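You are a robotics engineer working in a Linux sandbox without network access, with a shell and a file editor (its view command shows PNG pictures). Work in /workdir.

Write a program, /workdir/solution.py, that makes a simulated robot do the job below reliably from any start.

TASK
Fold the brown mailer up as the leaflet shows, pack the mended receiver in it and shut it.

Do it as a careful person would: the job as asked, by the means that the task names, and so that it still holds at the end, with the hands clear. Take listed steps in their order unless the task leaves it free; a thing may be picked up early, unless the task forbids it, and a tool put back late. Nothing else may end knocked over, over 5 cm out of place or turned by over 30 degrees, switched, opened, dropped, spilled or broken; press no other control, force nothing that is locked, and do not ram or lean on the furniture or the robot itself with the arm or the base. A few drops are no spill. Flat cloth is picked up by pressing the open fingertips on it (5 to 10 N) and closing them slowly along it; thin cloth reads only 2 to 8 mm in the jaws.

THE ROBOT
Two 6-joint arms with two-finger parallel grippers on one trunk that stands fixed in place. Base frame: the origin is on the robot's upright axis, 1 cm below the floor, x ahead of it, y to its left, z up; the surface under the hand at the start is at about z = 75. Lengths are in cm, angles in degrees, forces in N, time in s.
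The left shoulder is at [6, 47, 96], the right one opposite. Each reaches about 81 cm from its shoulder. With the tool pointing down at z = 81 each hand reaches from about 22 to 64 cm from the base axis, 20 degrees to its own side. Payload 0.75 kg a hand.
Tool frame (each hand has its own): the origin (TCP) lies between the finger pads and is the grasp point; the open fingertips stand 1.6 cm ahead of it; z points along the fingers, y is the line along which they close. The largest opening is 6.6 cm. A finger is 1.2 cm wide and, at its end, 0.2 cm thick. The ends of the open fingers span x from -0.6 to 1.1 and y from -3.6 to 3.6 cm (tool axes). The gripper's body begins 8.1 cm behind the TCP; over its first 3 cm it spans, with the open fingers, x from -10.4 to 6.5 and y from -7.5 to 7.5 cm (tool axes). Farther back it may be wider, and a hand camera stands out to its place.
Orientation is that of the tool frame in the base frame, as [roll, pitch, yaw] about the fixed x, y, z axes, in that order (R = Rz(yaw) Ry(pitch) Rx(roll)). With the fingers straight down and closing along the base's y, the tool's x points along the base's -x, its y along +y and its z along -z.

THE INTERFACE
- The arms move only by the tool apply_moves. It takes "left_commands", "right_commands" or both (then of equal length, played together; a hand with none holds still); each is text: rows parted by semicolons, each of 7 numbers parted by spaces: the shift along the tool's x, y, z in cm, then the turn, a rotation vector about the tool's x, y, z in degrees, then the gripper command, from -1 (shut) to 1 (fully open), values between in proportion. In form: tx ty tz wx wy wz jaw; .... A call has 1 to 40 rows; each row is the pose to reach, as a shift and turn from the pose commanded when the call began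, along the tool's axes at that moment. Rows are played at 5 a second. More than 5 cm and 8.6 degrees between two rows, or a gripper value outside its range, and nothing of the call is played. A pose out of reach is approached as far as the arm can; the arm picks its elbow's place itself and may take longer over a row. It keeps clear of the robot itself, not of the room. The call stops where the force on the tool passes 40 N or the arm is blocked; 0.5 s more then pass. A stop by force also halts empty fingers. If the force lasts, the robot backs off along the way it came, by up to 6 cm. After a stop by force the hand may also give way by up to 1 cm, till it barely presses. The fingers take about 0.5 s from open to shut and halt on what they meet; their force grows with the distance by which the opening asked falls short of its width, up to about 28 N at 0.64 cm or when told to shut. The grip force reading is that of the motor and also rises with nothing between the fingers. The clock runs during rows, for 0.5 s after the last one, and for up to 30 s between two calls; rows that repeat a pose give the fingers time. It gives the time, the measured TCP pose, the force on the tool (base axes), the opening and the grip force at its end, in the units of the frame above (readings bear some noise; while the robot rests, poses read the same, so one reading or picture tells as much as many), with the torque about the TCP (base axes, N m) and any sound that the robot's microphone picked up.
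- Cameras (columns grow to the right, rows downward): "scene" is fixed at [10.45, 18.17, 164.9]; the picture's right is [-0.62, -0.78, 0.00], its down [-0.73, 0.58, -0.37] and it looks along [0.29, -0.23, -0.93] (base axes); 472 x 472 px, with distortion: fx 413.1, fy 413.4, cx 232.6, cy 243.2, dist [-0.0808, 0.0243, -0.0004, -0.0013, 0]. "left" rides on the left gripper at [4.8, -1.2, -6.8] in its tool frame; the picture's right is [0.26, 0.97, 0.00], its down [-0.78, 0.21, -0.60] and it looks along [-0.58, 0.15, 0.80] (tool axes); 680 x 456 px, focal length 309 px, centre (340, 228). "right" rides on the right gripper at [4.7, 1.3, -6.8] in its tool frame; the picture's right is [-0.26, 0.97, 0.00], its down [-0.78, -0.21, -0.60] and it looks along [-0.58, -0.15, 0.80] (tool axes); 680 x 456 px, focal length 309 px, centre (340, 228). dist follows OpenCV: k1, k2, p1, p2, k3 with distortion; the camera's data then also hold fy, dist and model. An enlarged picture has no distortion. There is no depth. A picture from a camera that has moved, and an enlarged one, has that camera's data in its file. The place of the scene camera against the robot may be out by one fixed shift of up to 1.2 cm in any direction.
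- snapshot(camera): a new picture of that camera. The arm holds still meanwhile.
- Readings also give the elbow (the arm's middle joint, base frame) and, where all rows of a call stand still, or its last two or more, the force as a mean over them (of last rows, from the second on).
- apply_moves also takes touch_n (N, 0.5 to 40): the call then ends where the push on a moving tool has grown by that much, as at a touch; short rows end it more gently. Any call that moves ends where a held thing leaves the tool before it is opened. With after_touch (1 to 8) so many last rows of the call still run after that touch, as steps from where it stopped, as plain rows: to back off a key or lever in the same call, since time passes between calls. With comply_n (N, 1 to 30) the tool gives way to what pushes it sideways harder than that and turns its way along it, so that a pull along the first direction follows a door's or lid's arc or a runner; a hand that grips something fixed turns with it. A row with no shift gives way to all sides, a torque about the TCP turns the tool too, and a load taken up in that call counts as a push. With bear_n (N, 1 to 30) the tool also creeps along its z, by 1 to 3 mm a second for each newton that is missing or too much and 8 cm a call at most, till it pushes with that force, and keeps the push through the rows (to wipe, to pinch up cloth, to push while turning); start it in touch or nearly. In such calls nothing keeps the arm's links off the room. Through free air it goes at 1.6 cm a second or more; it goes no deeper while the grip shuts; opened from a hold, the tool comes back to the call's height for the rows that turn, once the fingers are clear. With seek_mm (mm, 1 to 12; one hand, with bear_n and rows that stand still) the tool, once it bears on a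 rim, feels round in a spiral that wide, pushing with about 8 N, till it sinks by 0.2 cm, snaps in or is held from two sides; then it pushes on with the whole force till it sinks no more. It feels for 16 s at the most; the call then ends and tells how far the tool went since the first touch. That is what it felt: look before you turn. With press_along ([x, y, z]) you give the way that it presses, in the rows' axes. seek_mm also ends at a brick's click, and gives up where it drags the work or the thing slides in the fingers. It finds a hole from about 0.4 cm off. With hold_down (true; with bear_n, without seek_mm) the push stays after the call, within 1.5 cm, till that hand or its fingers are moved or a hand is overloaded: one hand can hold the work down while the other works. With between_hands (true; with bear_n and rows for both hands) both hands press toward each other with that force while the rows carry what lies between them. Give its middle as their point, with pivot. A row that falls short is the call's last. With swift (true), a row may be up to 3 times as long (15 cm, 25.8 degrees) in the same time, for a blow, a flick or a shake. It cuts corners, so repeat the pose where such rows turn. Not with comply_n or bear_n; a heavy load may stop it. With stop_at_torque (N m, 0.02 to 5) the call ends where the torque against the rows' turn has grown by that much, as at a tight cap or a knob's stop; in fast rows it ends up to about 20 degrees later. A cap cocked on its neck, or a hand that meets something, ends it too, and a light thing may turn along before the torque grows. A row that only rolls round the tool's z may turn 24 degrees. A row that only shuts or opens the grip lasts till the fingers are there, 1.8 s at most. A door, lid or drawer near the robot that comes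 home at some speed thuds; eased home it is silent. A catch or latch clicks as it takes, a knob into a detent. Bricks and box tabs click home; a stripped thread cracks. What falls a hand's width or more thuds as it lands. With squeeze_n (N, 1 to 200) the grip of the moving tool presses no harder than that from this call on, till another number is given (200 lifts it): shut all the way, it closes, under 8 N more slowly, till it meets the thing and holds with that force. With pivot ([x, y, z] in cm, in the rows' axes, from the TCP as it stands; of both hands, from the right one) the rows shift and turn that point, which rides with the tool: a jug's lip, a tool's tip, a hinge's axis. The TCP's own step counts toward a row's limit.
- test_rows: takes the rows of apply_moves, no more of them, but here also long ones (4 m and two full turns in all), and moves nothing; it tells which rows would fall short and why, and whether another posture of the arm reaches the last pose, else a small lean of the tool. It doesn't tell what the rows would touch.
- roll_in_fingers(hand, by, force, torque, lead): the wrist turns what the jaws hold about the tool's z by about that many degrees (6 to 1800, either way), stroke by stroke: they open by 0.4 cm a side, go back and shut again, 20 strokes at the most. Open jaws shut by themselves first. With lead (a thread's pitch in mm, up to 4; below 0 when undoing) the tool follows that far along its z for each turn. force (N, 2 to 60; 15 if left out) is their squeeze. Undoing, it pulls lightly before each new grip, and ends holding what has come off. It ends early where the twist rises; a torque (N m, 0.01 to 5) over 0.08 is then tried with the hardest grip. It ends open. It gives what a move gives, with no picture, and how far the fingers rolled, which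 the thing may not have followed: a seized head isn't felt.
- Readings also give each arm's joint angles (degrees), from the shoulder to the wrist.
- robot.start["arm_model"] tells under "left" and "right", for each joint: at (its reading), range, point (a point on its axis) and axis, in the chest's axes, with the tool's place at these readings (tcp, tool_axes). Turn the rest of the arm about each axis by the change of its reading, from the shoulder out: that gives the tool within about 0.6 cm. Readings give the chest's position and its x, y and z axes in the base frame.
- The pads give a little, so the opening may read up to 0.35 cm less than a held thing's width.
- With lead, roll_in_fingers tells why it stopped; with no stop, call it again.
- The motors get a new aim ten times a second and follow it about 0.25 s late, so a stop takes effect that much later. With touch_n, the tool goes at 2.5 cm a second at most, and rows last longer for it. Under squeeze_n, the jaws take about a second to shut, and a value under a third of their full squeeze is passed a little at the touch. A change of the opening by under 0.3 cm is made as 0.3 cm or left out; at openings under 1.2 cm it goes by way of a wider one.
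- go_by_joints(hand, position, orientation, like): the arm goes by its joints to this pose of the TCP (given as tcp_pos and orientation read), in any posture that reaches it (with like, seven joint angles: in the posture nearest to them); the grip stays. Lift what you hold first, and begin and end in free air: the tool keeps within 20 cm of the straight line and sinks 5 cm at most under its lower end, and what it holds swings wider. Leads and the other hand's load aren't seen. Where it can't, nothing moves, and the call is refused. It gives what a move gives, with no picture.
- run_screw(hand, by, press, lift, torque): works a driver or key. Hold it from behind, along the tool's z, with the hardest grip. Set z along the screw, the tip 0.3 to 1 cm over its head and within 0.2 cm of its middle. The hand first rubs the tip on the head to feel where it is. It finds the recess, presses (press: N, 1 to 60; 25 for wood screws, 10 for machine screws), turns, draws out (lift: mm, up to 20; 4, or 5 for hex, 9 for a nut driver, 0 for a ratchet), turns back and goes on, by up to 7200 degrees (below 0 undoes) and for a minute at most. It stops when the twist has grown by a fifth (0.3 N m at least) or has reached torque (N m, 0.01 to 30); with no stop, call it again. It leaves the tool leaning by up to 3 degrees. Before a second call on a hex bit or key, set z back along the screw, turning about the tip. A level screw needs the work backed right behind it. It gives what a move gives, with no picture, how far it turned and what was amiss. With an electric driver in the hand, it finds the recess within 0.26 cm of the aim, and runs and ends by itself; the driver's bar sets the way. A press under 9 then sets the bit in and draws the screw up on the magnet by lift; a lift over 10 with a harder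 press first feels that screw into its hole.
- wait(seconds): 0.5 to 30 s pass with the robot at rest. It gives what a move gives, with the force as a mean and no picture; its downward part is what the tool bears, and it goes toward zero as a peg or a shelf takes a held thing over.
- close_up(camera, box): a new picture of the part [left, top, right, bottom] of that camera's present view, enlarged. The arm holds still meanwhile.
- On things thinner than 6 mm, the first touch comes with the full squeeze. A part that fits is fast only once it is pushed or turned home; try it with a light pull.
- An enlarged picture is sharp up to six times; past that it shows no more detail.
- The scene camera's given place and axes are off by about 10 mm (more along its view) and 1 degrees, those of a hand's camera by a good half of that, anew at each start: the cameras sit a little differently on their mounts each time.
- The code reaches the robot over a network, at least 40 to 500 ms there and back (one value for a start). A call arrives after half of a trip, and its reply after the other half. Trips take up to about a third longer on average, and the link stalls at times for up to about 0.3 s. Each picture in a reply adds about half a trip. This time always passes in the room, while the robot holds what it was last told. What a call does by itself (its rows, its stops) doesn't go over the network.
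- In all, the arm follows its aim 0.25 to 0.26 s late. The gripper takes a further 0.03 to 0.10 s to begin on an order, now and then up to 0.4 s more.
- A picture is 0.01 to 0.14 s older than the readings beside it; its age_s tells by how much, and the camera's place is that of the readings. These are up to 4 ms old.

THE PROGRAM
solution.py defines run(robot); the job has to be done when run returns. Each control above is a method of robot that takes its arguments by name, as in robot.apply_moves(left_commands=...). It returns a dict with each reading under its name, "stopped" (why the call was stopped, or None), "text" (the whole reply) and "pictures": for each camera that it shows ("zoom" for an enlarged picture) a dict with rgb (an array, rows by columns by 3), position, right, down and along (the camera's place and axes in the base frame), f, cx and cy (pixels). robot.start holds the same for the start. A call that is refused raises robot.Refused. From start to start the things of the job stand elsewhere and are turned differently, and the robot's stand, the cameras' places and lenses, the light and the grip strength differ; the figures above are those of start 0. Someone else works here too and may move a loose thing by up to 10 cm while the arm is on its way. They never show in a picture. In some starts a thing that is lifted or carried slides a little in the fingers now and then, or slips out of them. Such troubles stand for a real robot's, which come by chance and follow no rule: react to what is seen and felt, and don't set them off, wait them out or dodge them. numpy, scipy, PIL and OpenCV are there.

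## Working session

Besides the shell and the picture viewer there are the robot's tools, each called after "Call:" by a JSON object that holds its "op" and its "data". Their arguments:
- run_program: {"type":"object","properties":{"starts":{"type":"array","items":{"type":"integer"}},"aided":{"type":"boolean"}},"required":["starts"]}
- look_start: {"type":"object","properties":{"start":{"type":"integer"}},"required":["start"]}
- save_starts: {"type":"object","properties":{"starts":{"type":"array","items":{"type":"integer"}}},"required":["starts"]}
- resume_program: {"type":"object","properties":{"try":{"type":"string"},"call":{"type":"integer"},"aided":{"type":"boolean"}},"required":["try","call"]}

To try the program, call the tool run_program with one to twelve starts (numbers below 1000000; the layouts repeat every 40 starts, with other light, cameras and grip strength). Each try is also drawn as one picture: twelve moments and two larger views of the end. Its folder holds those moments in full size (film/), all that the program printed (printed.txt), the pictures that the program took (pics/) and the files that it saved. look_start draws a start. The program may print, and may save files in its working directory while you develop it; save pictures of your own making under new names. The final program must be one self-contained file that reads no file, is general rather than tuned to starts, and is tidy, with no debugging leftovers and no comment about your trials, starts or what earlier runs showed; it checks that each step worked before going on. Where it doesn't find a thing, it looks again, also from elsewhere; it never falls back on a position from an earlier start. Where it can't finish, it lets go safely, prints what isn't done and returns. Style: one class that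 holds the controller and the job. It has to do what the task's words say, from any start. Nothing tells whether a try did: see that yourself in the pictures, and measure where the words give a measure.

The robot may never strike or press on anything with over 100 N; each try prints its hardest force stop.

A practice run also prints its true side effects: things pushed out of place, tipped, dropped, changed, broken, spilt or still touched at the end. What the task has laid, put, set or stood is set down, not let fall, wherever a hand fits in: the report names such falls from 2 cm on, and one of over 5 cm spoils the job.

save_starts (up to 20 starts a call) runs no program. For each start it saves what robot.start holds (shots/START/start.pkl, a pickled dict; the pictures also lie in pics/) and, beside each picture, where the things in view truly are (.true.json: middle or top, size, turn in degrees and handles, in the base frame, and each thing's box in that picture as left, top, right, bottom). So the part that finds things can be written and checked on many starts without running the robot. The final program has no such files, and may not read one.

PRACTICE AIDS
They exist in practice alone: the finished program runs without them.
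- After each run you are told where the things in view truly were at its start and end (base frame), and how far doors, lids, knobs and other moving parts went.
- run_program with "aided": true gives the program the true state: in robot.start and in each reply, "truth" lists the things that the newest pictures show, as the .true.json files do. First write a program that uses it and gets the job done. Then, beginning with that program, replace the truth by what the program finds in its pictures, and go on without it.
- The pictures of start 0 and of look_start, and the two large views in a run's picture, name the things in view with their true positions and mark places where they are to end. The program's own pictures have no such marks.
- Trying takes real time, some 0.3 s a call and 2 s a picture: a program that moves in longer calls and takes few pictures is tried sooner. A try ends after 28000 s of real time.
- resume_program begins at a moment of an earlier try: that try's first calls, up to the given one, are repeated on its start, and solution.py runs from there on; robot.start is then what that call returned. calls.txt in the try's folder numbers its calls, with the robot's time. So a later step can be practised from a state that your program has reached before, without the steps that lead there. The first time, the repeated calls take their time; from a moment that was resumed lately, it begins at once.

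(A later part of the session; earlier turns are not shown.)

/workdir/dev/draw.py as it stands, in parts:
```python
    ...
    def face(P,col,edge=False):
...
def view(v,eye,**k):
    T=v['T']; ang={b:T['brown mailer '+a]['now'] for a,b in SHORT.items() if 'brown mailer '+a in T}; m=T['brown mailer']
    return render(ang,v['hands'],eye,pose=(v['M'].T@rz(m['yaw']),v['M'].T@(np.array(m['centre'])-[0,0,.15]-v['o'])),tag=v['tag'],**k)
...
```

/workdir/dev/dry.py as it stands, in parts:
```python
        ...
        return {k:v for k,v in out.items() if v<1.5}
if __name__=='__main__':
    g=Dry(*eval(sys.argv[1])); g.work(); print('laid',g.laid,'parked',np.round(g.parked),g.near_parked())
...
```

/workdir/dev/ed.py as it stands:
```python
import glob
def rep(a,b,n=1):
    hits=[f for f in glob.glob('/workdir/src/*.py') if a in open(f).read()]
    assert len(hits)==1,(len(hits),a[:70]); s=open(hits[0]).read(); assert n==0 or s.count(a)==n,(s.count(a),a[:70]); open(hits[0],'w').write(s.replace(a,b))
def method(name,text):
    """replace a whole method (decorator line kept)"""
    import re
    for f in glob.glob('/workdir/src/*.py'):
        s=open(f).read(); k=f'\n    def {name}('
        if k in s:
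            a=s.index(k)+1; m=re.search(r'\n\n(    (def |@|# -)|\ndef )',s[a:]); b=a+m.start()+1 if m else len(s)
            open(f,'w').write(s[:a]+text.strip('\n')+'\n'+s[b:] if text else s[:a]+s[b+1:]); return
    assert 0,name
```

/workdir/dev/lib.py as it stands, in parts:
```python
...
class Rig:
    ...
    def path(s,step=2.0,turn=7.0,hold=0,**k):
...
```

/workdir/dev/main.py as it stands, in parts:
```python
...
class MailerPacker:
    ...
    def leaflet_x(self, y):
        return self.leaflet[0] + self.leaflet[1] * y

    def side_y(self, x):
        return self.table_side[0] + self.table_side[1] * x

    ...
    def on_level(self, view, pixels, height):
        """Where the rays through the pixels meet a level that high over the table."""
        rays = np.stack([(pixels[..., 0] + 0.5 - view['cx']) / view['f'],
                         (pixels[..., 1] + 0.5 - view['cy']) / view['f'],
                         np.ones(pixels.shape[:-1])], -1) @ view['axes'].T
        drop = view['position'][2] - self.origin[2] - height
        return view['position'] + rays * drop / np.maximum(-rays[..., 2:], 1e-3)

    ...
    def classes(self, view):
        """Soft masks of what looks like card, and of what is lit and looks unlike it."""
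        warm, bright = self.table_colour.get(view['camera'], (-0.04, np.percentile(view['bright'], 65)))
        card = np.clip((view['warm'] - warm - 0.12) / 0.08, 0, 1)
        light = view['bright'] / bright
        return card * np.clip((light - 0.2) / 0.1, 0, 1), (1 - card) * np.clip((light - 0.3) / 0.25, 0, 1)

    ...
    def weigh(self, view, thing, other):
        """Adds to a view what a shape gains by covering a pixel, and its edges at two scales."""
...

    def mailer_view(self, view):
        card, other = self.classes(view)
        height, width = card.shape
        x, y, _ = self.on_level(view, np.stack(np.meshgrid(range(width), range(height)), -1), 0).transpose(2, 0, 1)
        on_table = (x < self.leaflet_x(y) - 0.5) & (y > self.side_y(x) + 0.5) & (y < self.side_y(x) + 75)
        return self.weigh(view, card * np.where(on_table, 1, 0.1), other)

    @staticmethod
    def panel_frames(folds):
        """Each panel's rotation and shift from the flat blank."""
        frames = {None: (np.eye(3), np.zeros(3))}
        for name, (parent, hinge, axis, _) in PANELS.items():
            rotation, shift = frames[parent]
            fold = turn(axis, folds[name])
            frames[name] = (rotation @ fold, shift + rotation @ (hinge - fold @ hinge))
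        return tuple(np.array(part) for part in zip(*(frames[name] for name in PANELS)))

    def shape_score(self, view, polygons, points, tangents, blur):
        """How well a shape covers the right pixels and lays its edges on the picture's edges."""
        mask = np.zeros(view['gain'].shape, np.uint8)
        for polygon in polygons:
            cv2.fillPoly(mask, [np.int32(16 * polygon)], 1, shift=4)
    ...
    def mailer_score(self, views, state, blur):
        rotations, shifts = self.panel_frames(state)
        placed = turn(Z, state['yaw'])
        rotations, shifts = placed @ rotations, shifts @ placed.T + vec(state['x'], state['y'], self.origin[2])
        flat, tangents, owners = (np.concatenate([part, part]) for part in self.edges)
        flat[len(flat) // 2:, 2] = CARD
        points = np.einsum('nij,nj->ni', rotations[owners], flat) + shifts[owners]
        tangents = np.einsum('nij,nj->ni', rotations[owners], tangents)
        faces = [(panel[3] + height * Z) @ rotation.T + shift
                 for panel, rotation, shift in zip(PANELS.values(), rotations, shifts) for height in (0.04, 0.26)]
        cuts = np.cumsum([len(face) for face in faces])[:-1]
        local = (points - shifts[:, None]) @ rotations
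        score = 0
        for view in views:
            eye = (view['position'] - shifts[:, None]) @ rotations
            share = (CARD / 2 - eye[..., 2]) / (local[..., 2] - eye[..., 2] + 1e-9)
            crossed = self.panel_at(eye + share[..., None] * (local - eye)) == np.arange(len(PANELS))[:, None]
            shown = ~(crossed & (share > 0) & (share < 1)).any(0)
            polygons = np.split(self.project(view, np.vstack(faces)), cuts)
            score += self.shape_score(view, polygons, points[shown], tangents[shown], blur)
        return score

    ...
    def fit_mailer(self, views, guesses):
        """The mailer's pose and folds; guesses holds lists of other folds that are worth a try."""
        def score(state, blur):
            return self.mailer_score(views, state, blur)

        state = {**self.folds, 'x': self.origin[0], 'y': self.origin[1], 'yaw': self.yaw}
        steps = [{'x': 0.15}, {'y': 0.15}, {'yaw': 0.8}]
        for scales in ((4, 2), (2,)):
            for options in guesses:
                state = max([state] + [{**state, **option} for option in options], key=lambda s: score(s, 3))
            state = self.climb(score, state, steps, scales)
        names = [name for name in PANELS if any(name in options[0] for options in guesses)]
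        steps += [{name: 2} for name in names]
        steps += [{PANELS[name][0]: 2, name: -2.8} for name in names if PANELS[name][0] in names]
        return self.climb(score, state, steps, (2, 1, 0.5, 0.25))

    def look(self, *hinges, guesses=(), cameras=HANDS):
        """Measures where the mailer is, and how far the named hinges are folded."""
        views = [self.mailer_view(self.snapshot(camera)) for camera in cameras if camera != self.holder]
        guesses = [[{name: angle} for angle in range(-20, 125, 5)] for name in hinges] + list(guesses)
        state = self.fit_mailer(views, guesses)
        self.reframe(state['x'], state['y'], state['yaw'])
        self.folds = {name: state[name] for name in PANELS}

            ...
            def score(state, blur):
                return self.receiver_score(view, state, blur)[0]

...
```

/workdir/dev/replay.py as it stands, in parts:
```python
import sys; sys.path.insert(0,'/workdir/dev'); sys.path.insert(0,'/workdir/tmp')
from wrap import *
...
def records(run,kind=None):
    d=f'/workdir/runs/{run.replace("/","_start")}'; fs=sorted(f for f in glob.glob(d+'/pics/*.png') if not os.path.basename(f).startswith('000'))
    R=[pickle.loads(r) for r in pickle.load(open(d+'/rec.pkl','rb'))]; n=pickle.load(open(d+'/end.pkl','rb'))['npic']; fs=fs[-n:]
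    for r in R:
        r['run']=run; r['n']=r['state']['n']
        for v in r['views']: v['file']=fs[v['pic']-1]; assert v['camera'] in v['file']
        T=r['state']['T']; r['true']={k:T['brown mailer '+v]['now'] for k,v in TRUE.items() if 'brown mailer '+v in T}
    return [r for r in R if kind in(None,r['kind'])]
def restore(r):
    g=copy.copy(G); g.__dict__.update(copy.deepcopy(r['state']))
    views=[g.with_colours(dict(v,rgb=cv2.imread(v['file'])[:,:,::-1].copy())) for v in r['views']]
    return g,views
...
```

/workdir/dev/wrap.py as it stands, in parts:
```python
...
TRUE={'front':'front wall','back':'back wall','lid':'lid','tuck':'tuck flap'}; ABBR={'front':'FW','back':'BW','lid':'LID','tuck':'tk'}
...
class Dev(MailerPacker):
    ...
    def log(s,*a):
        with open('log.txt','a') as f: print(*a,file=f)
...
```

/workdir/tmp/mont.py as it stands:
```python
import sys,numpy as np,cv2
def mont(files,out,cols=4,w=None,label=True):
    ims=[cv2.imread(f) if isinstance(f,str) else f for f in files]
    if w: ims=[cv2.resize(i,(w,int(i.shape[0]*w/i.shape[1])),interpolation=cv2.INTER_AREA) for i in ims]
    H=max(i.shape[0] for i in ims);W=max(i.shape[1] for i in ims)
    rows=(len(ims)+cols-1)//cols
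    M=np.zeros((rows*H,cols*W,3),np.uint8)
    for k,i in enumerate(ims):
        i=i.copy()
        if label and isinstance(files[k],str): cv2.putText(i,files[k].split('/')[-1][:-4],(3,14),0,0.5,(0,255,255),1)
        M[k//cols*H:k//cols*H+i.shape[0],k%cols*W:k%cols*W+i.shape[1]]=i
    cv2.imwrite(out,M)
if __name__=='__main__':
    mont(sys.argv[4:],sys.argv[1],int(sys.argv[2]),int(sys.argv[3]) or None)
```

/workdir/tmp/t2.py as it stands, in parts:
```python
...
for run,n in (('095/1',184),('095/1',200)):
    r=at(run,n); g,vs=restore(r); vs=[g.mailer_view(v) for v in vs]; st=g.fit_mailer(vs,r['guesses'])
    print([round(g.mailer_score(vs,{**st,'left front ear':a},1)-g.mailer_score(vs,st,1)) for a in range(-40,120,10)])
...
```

View /workdir/tmp/a.png

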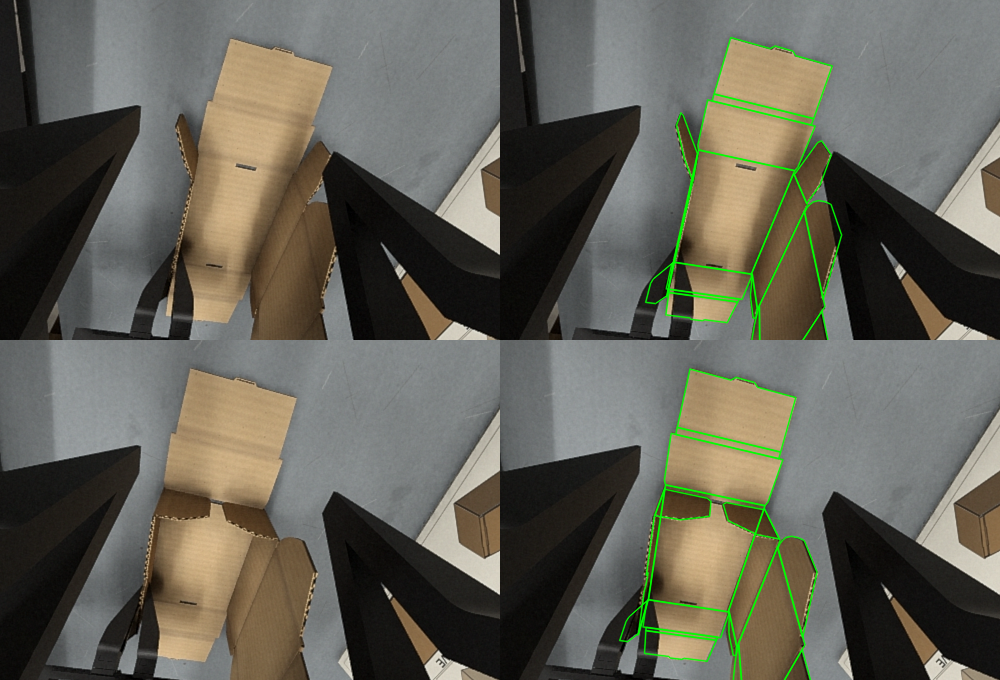

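```bash
cd /workdir && cat > tmp/e.py <<'EOF'
import sys; sys.path.insert(0,'/workdir/dev')
from ed import *
method('mailer_view','''
    def mailer_view(self, view):
        card, other = self.classes(view)
        height, width = card.shape
        x, y, _ = self.on_level(view, np.stack(np.meshgrid(range(width), range(height)), -1), 0).transpose(2, 0, 1)
        on_table = (x < self.leaflet_x(y) - 0.5) & (y > self.side_y(x) + 0.5) & (y < self.side_y(x) + 75)
        self.weigh(view, card * np.where(on_table, 1, 0.3), other)
        view['card spots'] = np.nonzero((card * view['clear'])[::3, ::3] > 0.5)
        view['shades'] = np.log(view['bright'][::3, ::3][view['card spots']] + 10)
        return view

    @staticmethod
    def unevenness(view, polygons):
        """How many card pixels differ in shade from the rest of their panel; later panels lie on top."""
        panels = np.zeros(view['gain'][::3, ::3].shape, np.uint8)
        for number, polygon in enumerate(polygons, 1):
            cv2.fillPoly(panels, [np.int32(16 / 3 * polygon)], number, shift=4)
        owners = panels[view['card spots']]
        means = np.bincount(owners, view['shades']) / np.maximum(np.bincount(owners), 1)
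        return 9 * np.minimum(((view['shades'] - means[owners]) / 0.5) ** 2, 1)[owners > 0].sum()
''')
rep('''            score += self.shape_score(view, polygons, points[shown], tangents[shown], blur)
''','''            nearness = 100 * (centres[:, 2] > 1) - np.linalg.norm(centres - view['position'], axis=1)
            score += (self.shape_score(view, polygons, points[shown], tangents[shown], blur)
                      - self.unevenness(view, [polygons[2 * i] for i in nearness.argsort()]))
''')
rep('''        local = (points - shifts[:, None]) @ rotations
''','''        centres = np.array([face.mean(0) for face in faces[::2]])
        local = (points - shifts[:, None]) @ rotations
''')
rep('''        for scales in ((4, 2), (2,)):
            for options in guesses:
                state = max([state] + [{**state, **option} for option in options], key=lambda s: score(s, 3))
''','''        for blur, scales in ((3, (4, 2, 1)), (1, ())):
            for options in guesses:
                state = max([state] + [{**state, **option} for option in options], key=lambda s: score(s, blur))
''')
rep("range(-20, 125, 5)","range(-40, 125, 5)")
EOF
python3 tmp/e.py && ./build dev "" && cat > dev/evallook.py <<'EOF'
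import sys; sys.path.insert(0,'/workdir/dev')
from replay import *
from multiprocessing import Pool
cv2.setNumThreads(1)
def one(r):
    g,vs=restore(r); vs=[g.mailer_view(v) for v in vs]; gs=[[{list(o[0])[0]:a} for a in range(-40,125,5)] if len(o)>25 and len(o[0])==1 else o for o in r['guesses']]
    t=time.time(); st=g.fit_mailer(vs,gs); m=r['state']['T']['brown mailer']; names={n for o in gs for n in o[0]}
    e={n:st[n]-r['true'][n] for n in names if 'brown mailer '+TRUE[n] in r['state']['seen']}
    return r['run'],r['n'],e,(st['x']-m['centre'][0],st['y']-m['centre'][1],st['yaw']-m['yaw']),time.time()-t,{n:r['true'][n] for n in e}
if __name__=='__main__':
    R=[r for run in sys.argv[1:] for d in sorted(glob.glob(f'/workdir/runs/{run.replace("/","_start")}'+('' if '/' in run else '_*'))) for r in records(d.split('/')[-1],'look') if r['guesses']]
    out=Pool(2).map(one,R); E={}
    for run,n,e,p,t,T in out:
        for k,v in e.items(): E.setdefault(ABBR[k],[]).append(v)
        bad={ABBR[k]:f'{T[k]+v:.0f}/{T[k]:.0f}' for k,v in e.items() if abs(v)>8}
        if bad or max(abs(p[0]),abs(p[1]))>.9: print(run,n,bad,np.round(p,1))
    print(len(out),'t',np.mean([o[4] for o in out]).round(1),' '.join(f'{k}:{np.median(v):.1f}±{1.48*np.median(abs(v-np.median(v))):.1f}({len(v)})' for k,v in sorted(E.items())))
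EOF
export OMP_NUM_THREADS=1; python3 dev/evallook.py 094/3 095/1 095/3 095/8
```

```text
094_start3 113 {'FW': '118/90'} [-0.1 -0.1 -0.5]
094_start3 113 {'FW': '118/90'} [-0.2 -0.1 -0.5]
094_start3 113 {'FW': '116/90'} [-0.1 -0.2 -0.5]
094_start3 127 {'BW': '10/1'} [ 0.2 -0.1  0. ]
095_start1 137 {'FW': '124/91'} [0.2 0.2 1. ]
095_start1 149 {'BW': '27/0'} [0.2 0.3 1. ]
095_start3 102 {'FW': '118/90'} [-0.2 -0.2 -0. ]
095_start3 102 {'FW': '116/90'} [-0.  -0.2 -0. ]
095_start3 102 {'FW': '116/90'} [-0.  -0.2 -0. ]
095_start3 116 {'BW': '10/1'} [-0.3 -0.1  1.2]
095_start8 124 {'FW': '118/91'} [ 0.4 -0.4 -0.1]
095_start8 124 {'FW': '118/91'} [ 0.4 -0.3 -0.1]
095_start8 124 {'FW': '117/91'} [ 0.5 -0.4 -0.1]
095_start8 136 {'BW': '10/0'} [ 0.4 -0.3 -0.9]
57 t 0.6 BW:2.5±2.8(29) FW:1.0±6.7(21) LID:-0.8±1.2(20) lbe:1.2±0.9(20) lfe:-0.3±0.9(24)
```

```bash
cd /workdir && wc -l src/*.py && cat src/1_head.py
```

```text
  439 src/1_head.py
  445 src/2_vision.py
  581 src/3_job.py
 1465 total
"""Folds the brown mailer, packs the mended receiver in it and shuts it.

Lengths are in cm, angles in degrees, forces in N. The work is planned in the mailer's own
frame: its origin lies on the table under the middle of the base panel, u runs to the right,
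v toward the lid and z up. A hand's place is the point midway between its fingertips.
"""
import itertools
import re

import cv2
import numpy as np
from scipy.ndimage import map_coordinates
from scipy.optimize import least_squares
from scipy.spatial.transform import Rotation

U, V, Z = np.eye(3)
HANDS = ('left', 'right')
SIDE = {'left': -1, 'right': 1}
OTHER = {'left': 'right', 'right': 'left'}

# The gripper, in tool axes.
OPEN = 6.6
TIP = np.array([0.28, 0, 1.6])
FINGER_OUTLINE = np.array([[1.427, 4.804, -1.51], [0.776, 3.514, 1.6], [0.776, 3.3, 1.6],
                           [-0.204, 3.3, 1.6], [-1.27, 3.582, -1.51]])

# The soft joints: sag and give in degrees per N m, the lag from friction in degrees.
SAG = np.array([0, 0.16, 0.12, 0.7, 0.7, 0])
GIVE = np.degrees(1 / np.array([43, 265, 227, 78, 37, 10.4]))
LAG = np.array([0.15, 0.3, 0.25, 0.17, 0.2, 0.17])
LAG_PER_TORQUE = np.array([0, 0.08, 0.09, 0, 0, 0])
TRUNK_FRONT = 17.7

SQUARE = -90  # the mailer's yaw when its lid points straight away from the robot
CARD = 0.3
RECEIVER = np.array([4.4, 6.8, 2.4])
LID_HINGE = np.array([0, 5.15, 5.46])
LID_LENGTH = 9.94
# The folds of a side wall's outer panel, top and inner panel, from flat to latched.
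SIDE_WALL_SHAPES = ((0, 0, 0), (18, 0, 0), (35, 0, 0), (40, 15, 15), (40, 30, 35), (47, 52, 64), (65, 60, 70),
                    (90, 82, 98))
# Out from the blank's middle, toward the lid and up; then the hand's lean out, forward and its spin.
CALIBRATION_POSES = ((15, 0, 6, 55, 10, -90), (14, -3, 8, 35, 0, -90), (10, -4, 10, 0, -10, -90),
                     (12, -4, 16, 0, 0, -60), (13, 0, 6, 30, 0, 0), (14, 11, 10, 20, 25, 0),
                     (12, 14, 14, 0, 0, 70), (11, 10, 12, 0, -15, 90), (14, 4, 10, 10, 0, 0), (19, -1, 18, -5, 0, 0))
ATTEMPTS = 6


def vec(*values):
    return np.array(values, float)


def unit(vector):
    return np.asarray(vector, float) / np.linalg.norm(vector)


def turn(axis, angle):
    return cv2.Rodrigues(unit(axis) * np.radians(angle))[0]


def radial(outward, angle):
    """The direction of a flap that pointed outward and has been raised by the angle."""
    return np.cos(np.radians(angle)) * outward + np.sin(np.radians(angle)) * Z


def tool_axes(along, closing):
    z = unit(along)
    y = unit(closing - z * (closing @ z))
    return np.column_stack([np.cross(y, z), y, z])


def lean(hand, out, forward=0, spin=0):
    """Tool axes with the wrist leaning out to its own side and forward toward the lid.

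    At spin 0 the jaws close along v and the camera is on the hand's own side; at -90 they
    close along u and the camera is on the robot's side.
    """
    side = SIDE[hand]
    along = -vec(side * np.tan(np.radians(out)), np.tan(np.radians(forward)), 1)
    return tool_axes(along, turn(Z, side * spin) @ (-side * V))


def crease_moment(length, angle):
    """The moment in N cm that bends a crease of that length onward."""
    return length * np.interp(angle, (0, 10, 30, 55, 140), (0, 0.96, 1.22, 0.79, 0.88))


def way(at=None, axes=None, gap=None, finger=0, force=None, rows=1):
    """A waypoint; what is left out stays as it was. With a finger (+1, -1), at is its tip."""
    if finger:
        at = at - axes[:, 1] * finger * gap / 2
    if force is not None:
        force = force * np.ones(3)
    return {'pose': (at, axes, gap, force), 'rows': rows}


def blank_panels():
    """The flat blank: name -> (parent, a point on the hinge, the hinge's axis, outline)."""
    def across(half):
        return half + [(-u, v) for u, v in half[::-1] if u]

    def along(half):
        return half + [(u, -v) for u, v in half[::-1]]

    ear = [(7.99, 5.45), (12.25, 5.45), (12.68, 5.9), (12.68, 8.65), (10.2, 10.1), (7.99, 10.25)]
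    wing = [(7.21, 10.65), (7.9, 10.8), (8.6, 11.15), (9.25, 11.65), (10.15, 12.65), (11, 13.95),
            (11.57, 15), (11.57, 18.25), (7.21, 19.85)]
    front = [(0, -9.35), (0.55, -9.5), (0.95, -9.9), (1.12, -10.45), (8, -10.45), (8, -5.15)]
    tuck = [(6.75, 20.4), (6.75, 22.95), (6.58, 23.8), (6.1, 24.5), (5.39, 24.98), (4.5, 25.15)]
    panels = {
        'base': (None, 0 * V, U, across([(8.32, -5.15), (8.32, 5.15)])),
        'front': ('base', -5.15 * V, -U, across(front)),
        'back': ('base', 5.15 * V, U, across([(8, 5.15), (8, 10.46)])),
        'lid': ('back', 10.46 * V, U, across([(7.25, 10.46), (7.25, 20.4)])),
        'tuck': ('lid', 20.4 * V, U, across(tuck)),
    }
    for hand, side in SIDE.items():
        for name, parent, hinge, outline in (
                ('front ear', 'front', 7.99, [(u, -v) for u, v in ear[::-1]]),
                ('back ear', 'back', 7.99, ear),
                ('wing', 'lid', 7.21, wing),
                ('outer', 'base', 8.32, along([(8.32, -5.15), (8.85, -5.32), (13.63, -5.32)])),
                ('top', f'{hand} outer', 13.63, along([(13.63, -4.9), (14.31, -4.87)])),
                ('inner', f'{hand} top', 14.31,
                 along([(14.31, -4.87), (19.33, -4.57), (19.33, -1.15), (19.63, -0.8)]))):
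            panels[f'{hand} {name}'] = (parent, side * hinge * U, -side * V,
                                        [(side * u, v) for u, v in outline][::side])
    return {name: (parent, hinge + CARD / 2 * Z, axis, np.array([(u, v, 0.0) for u, v in outline]))
            for name, (parent, hinge, axis, outline) in panels.items()}


PANELS = blank_panels()


class MailerPacker:
    """The arms' controller, the cameras and the job."""

    def __init__(self, robot):
        self.robot = robot
        self.reading = robot.start
        self.origin, self.yaw = vec(35, 0, 74.5), SQUARE
        self.folds = dict.fromkeys(PANELS, 0.0)
        self.leaflet = vec(np.inf, 0)      # the line of its foot: x at y = 0, and slope
        self.table_side = vec(-np.inf, 0)  # where the neighbouring table begins: y at x = 0, and slope
        self.arm_errors = {hand: np.zeros(18) for hand in HANDS}
        self.mounts = {hand: self.nominal_mount(hand) for hand in HANDS}
        self.table_colour = {}
        self.command, self.aim, self.lag, self.loaded_joints = {}, {}, {}, {}
        self.receiver = None     # its x, y and yaw in the base frame, as last seen
        self.holder = None       # the hand that holds the mailer
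        self.carrying = False
        self.clicked = False
        self.fresh_views = {}
        self.sample_blank()

    # ---------------------------------------------------------------- the arms' model

    @staticmethod
    def forward(hand, joints):
        """The TCP, the tool's axes, and a point on and the axis of each joint."""
        side = SIDE[hand]
        shoulder = vec(6, -47 * side, 96)
        frames = [np.eye(3)]
        local = (side * Z, V, V, side * Z, V, side * Z)
        for axis, angle in zip(local, joints):
            frames.append(frames[-1] @ turn(axis, angle))
        elbow = shoulder + frames[2] @ vec(5.955, 0, 30)
        wrist = elbow + 30 * frames[3][:, 2]
        return (wrist + 19.97 * frames[6][:, 2], frames[6],
                np.array([shoulder, shoulder, elbow, wrist, wrist, wrist]),
                np.array([frame @ axis for frame, axis in zip(frames, local)]))

    @staticmethod
    def inverse(hand, tcp, axes):
        """The joint angles for a pose; toward one that is too far the arm stretches out."""
        side = SIDE[hand]
        wrist = tcp - 19.97 * axes[:, 2] - vec(6, -47 * side, 96)
        upper, offset = np.hypot(30, 5.955), np.arctan2(5.955, 30)
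        cosine = np.clip((wrist @ wrist - upper ** 2 - 900) / (60 * upper), -1, 0.995)
        bend = np.arccos(cosine)
        pan, lift, elbow = np.degrees([
            np.arctan2(wrist[1], wrist[0]),
            np.arctan2(np.hypot(*wrist[:2]), wrist[2]) - offset
            - np.arctan2(30 * np.sin(bend), upper + 30 * cosine),
            bend + offset])
        rest = (turn(Z, pan) @ turn(V, lift + elbow)).T @ axes
        twist, nod, roll = np.degrees([np.arctan2(rest[1, 2], rest[0, 2]),
                                       np.arccos(np.clip(rest[2, 2], -1, 1)),
                                       np.arctan2(rest[2, 1], -rest[2, 0])])
        return vec(side * pan, lift, elbow, side * twist, nod, side * roll)

    def statics(self, hand, joints):
        """The Jacobian at the TCP, and the torque of the arm's weight about each joint (N m)."""
        tcp, axes, points, joint_axes = self.forward(hand, joints)
        _, shoulder, elbow, wrist = points[:4]
        centres = np.array([shoulder, shoulder + 0.69 * (elbow - shoulder),
                            elbow + 0.45 * (wrist - elbow), elbow + 0.86 * (wrist - elbow),
                            wrist + axes @ vec(0, 0, 4.7), wrist + axes @ vec(-1.5, 0, 10.5)])
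        carried = np.triu(np.ones((6, 6))) * vec(0, 0.79, 0.32, 0.41, 0.12, 0.6)
        levers = carried @ centres - carried.sum(1)[:, None] * points
        weight = 0.0981 * (levers[:, 0] * joint_axes[:, 1] - levers[:, 1] * joint_axes[:, 0])
        return np.vstack([np.cross(joint_axes, tcp - points).T, joint_axes.T]), weight

    @staticmethod
    def with_errors(errors, tcp, axes, jacobian, weight):
        """Applies an arm's errors: joint offsets, tool shift, tool turn, bending under weight."""
        change = jacobian @ np.radians(errors[:6] + errors[12:] * weight)
        axes = cv2.Rodrigues(change[3:])[0] @ axes
        return tcp + change[:3] + axes @ errors[6:9], axes @ cv2.Rodrigues(np.radians(errors[9:12]))[0]

    def true_pose(self, hand, tcp, axes):
        """Where the tool truly is when the motors read this pose."""
        statics = self.statics(hand, self.inverse(hand, tcp, axes))
        return self.with_errors(self.arm_errors[hand], tcp, axes, *statics)

    def joints_for(self, hand, at, axes):
        """The motor angles that truly bring the fingertips to a pose in the mailer's frame."""
        goal_axes = self.rotation() @ axes
        goal = self.to_base(at) - goal_axes @ TIP
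        tcp, axes = goal, goal_axes
        for _ in range(2):
            true_tcp, true_axes = self.true_pose(hand, tcp, axes)
            tcp, axes = tcp + goal - true_tcp, goal_axes @ true_axes.T @ axes
        return self.inverse(hand, tcp, axes)

    def read_pose(self, hand):
        axes = Rotation.from_euler('xyz', self.reading[f'{hand}_orientation'], degrees=True)
        return vec(*self.reading[f'{hand}_tcp_pos']), axes.as_matrix()

    def fingertips(self, hand):
        """The hand's true pose in the mailer's frame."""
        tcp, axes = self.true_pose(hand, *self.read_pose(hand))
        return self.to_mailer(tcp + axes @ TIP), self.rotation().T @ axes

    def gap(self, hand):
        return self.reading[f'{hand}_finger_gap']

    @staticmethod
    def hand_parts(hand, gap):
        """The corners of fingers, rail, camera, bracket and wrist, from the fingertips."""
        def block(xs, ys, zs):
            return np.array([(x, y, z) for x in xs for y in ys for z in zs], float) - TIP

        finger = np.vstack([block((-0.2, 0.78), (0, 0.21), (1.6,)),
                            block((-2, 1.85), (0.46, 2.3), (-3.6,)),
                            block((-2.65, 2.7), (0.6, 2.6), (-5, -7.6))]) + gap / 2 * V
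        lens = 1.4 * SIDE[hand]
        return [finger, finger * vec(1, -1, 1),
                block((-3.2, 2), (-7.5, 7.5), (-8.1, -10.8)),
                block((4.2, 6.5), (lens - 1.1, lens + 1.1), (-7, -9.4)),
                block((-11, -5.5), (-2.4, 2.4), (-10.5, -15)),
                block((-3, 3), (-3, 3), (-10.8, -22))]

    def room_for(self, hand, at, axes, gap):
        """Roughly how many cm a pose in the base frame keeps from joint stops and fixed things."""
        pan, _, _, twist, nod, roll = self.inverse(hand, at - axes @ TIP, axes)
        stretch = np.linalg.norm(at - 21.6 * axes[:, 2] - vec(6, -47 * SIDE[hand], 96))
        x, y, z = (np.vstack(self.hand_parts(hand, gap)) @ axes.T + at - self.origin[2] * Z).T
        return min((70 - pan) / 2, 59.5 - stretch, (172 - abs(twist)) / 5, (nod - 9) / 3,
                   (172 - abs(roll)) / 5,
                   np.maximum(x - TRUNK_FRONT, z - 15).min(),
                   (self.leaflet_x(y) + 0.27 * z - x).min(),
                   np.maximum(y - self.side_y(x) + 4, z - 8).min())

    # ---------------------------------------------------------------- the mailer's frame

    def rotation(self):
        return turn(Z, self.yaw)

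    def to_base(self, points):
        return points @ self.rotation().T + self.origin

    def to_mailer(self, points):
        return (points - self.origin) @ self.rotation()

    def squared(self):
        """Turns what is meant square to the robot into the mailer's frame."""
        return turn(Z, SQUARE - self.yaw)

    def leaflet_x(self, y):
        return self.leaflet[0] + self.leaflet[1] * y

    def side_y(self, x):
        return self.table_side[0] + self.table_side[1] * x

    def reframe(self, x, y, yaw):
        """Puts the mailer's frame elsewhere; the hands' aims stay where they are in the room."""
        places = {hand: self.to_base(aim[0]) for hand, aim in self.aim.items()}
        change = turn(Z, self.yaw - yaw)
        self.origin, self.yaw = vec(x, y, self.origin[2]), yaw
        for hand, (_, axes, gap, force) in self.aim.items():
            self.aim[hand] = (self.to_mailer(places[hand]), change @ axes, gap, change @ force)

    # ---------------------------------------------------------------- moving

    def call(self, control, **arguments):
        reply = getattr(self.robot, control)(**arguments)
        if 'left_tcp_pos' in reply:
            self.reading = reply
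        self.clicked |= bool(re.search(r'heard:.*click', reply['text']))
        return reply

    def set_command(self, hand, tcp, axes):
        """Rows count from the commanded pose, which a stop changes: this makes it known again."""
        angles = Rotation.from_matrix(axes).as_euler('xyz', degrees=True)
        try:
            self.call('go_by_joints', hand=hand, position=tcp.tolist(), orientation=angles.tolist())
            self.command[hand] = (tcp, axes)
        except self.robot.Refused:
            self.command[hand] = self.read_pose(hand)

    def take_over(self):
        """Goes on from wherever the hands are."""
        for hand in HANDS:
            self.set_command(hand, *self.read_pose(hand))
            self.aim[hand] = (*self.fingertips(hand), min(self.gap(hand), OPEN), np.zeros(3))
            self.lag[hand] = np.zeros(6)
            self.loaded_joints[hand] = self.inverse(hand, *self.read_pose(hand))

    def play(self, rows, **options):
        """Plays each hand's rows of (TCP, axes, gap), given in the base frame."""
        count, done = len(next(iter(rows.values()))), 0
        self.fresh_views = {}
        while done < count:
            commands = {}
            for hand, poses in rows.items():
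                start, frame = self.command[hand]
                numbers = [(*(tcp - start) @ frame,
                            *Rotation.from_matrix(frame.T @ axes).as_rotvec(degrees=True),
                            np.clip(2 * gap / OPEN - 1, -1, 1))
                           for tcp, axes, gap in poses[done:done + 40]]
                commands[f'{hand}_commands'] = ';'.join(
                    ' '.join(f'{number:.4f}' for number in row) for row in numbers)
            reply = self.call('apply_moves', **commands, **options)
            stopped = reply['stopped'] or ''
            # Card that snaps between the fingers is reported like a loss of the held thing.
            card_snapped = 'left the tool' in stopped and not self.carrying
            if stopped and not card_snapped or 'out of reach' in reply['text']:
                self.take_over()
                raise RuntimeError(stopped or 'a pose was out of reach')
            done = min(count, done + (int(re.search(r'row (\d+)', stopped)[1]) if stopped else 40))
            for hand, poses in rows.items():
                self.command[hand] = poses[done - 1][:2]
            if card_snapped:
                for hand in HANDS:
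                    self.set_command(hand, *self.command[hand])

    def interpolate(self, ways, step, swing):
        """Cuts the hands' waypoints into rows of (place, axes, gap, force), easing in at the end."""
        rows = {hand: [] for hand in ways}
        starts = {hand: self.aim[hand] for hand in ways}
        legs = max(map(len, ways.values()))
        for leg in range(legs):
            ends, turns, count, longest = {}, {}, 1, 0
            for hand, points in ways.items():
                point, start = points[min(leg, len(points) - 1)], starts[hand]
                end = ends[hand] = [old if new is None else new for old, new in zip(start, point['pose'])]
                turns[hand] = Rotation.from_matrix(start[1].T @ end[1]).as_rotvec()
                longest = max(longest, np.linalg.norm(end[0] - start[0]))
                count = max(count, point['rows'], longest / step, abs(end[2] - start[2]) / 1.65,
                            np.degrees(np.linalg.norm(turns[hand])) / swing,
                            np.linalg.norm(end[3] - start[3]) / 3)
            count = int(np.ceil(count - 1e-6))
            easing = count - vec(0.45, 0.2, 0.07) if leg == legs - 1 and longest > 0.9 * count else []
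            for share in np.r_[1:count, easing, count] / count:
                for hand in ways:
                    at, _, gap, force = (old + (new - old) * share
                                         for old, new in zip(starts[hand], ends[hand]))
                    axes = starts[hand][1] @ cv2.Rodrigues(turns[hand] * share)[0]
                    rows[hand].append((at, axes, gap, force))
            starts = ends
        return rows

    def compensate(self, hand, at, axes, gap, force, reversal):
        """The command that makes the soft arm reach a pose and push there with the force."""
        joints = self.joints_for(hand, at, axes)
        jacobian, weight = self.statics(hand, joints)
        wrench = np.r_[self.rotation() @ force, self.rotation() @ np.cross(axes @ TIP, force)] / 100
        loaded = joints + GIVE * (jacobian.T @ wrench)
        change = np.clip((loaded - self.loaded_joints[hand]) / 0.05, -reversal, reversal)
        self.lag[hand] = np.clip(self.lag[hand] + change, -1, 1)
        self.loaded_joints[hand] = loaded
        lag = self.lag[hand] * (LAG + LAG_PER_TORQUE * abs(weight))
        return (*self.forward(hand, loaded - SAG * weight + lag)[:2], gap)

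    def move_both(self, ways, step=1.5, swing=5.5, dwell=1, resting=None, **options):
        """Takes the hands through their waypoints, by at most step cm and swing degrees a row."""
        rows = self.interpolate(ways, step, swing)
        reversal = 0.7 if step >= 2 or swing > 6 else 2
        commands = {hand: [self.compensate(hand, *row, reversal * (hand != resting))
                           for row in poses + poses[-1:] * dwell] for hand, poses in rows.items()}
        self.aim.update({hand: poses[-1] for hand, poses in rows.items()})
        self.play(commands, **options)

    def move(self, hand, *points, **options):
        """Moves one hand; if the other holds the mailer down, it braces against the push."""
        other = OTHER[hand]
        bearing = self.aim[other][3][2]
        ways = {hand: points}
        if bearing < -5:
            pushes = [point['pose'][3] for point in points]
            ways[other] = [way() if push is None else way(force=vec(*-0.8 * push[:2], bearing))
                           for push in pushes]
        self.move_both(ways, resting=other, **options)

    def travel(self, points):
        """Takes hands briskly to a waypoint each, turning them the way round that their wrists can go."""
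        ways = {}
        for hand, point in points.items():
            (start, before, *_), (at, axes, gap, _) = self.aim[hand], point['pose']
            pan, *_, roll = self.joints_for(hand, at, axes) - self.joints_for(hand, start, before)
            spin = SIDE[hand] * (pan - roll) * (max(before[2, 2], axes[2, 2]) < -0.9)
            halfway = Rotation.from_matrix([turn(Z, spin / 2) @ before, turn(Z, -spin / 2) @ axes]).mean()
            ways[hand] = [way((start + at) / 2, halfway.as_matrix(), gap), point]
        self.move_both(ways, step=2.8, swing=7.3, dwell=3)

    def backed_off(self, hand, distance):
        at, axes = self.aim[hand][:2]
        return way(at - distance * axes[:, 2])

    def viewpoint(self, hand, x, y, height, *angles):
        """A waypoint for the open hand over a place in the base frame, or as near as it has room."""
        axes = turn(Z, SQUARE) @ lean(hand, *angles)
        for place in np.linspace((x, y), (34, -22 * SIDE[hand]), 25):
            at = vec(*place, self.origin[2] + height)
            if self.room_for(hand, at, axes, OPEN) > 1:
                break
        return way(self.to_mailer(at), self.rotation().T @ axes, OPEN, force=0)

    def go_to_viewpoints(self, points):
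        if any(np.linalg.norm(point['pose'][0] - self.aim[hand][0]) > 1.5 or abs(
                point['pose'][1] - self.aim[hand][1]).max() > 0.1 for hand, point in points.items()):
            self.travel(points)

    def stand_by(self, *hands):
        """Takes free hands to where their cameras overlook the mailer from the sides."""
        x, y, _ = self.origin
        self.go_to_viewpoints({hand: self.viewpoint(hand, max(x - 1, 33), y - 19 * SIDE[hand], 18, -5)
                               for hand in hands})
```

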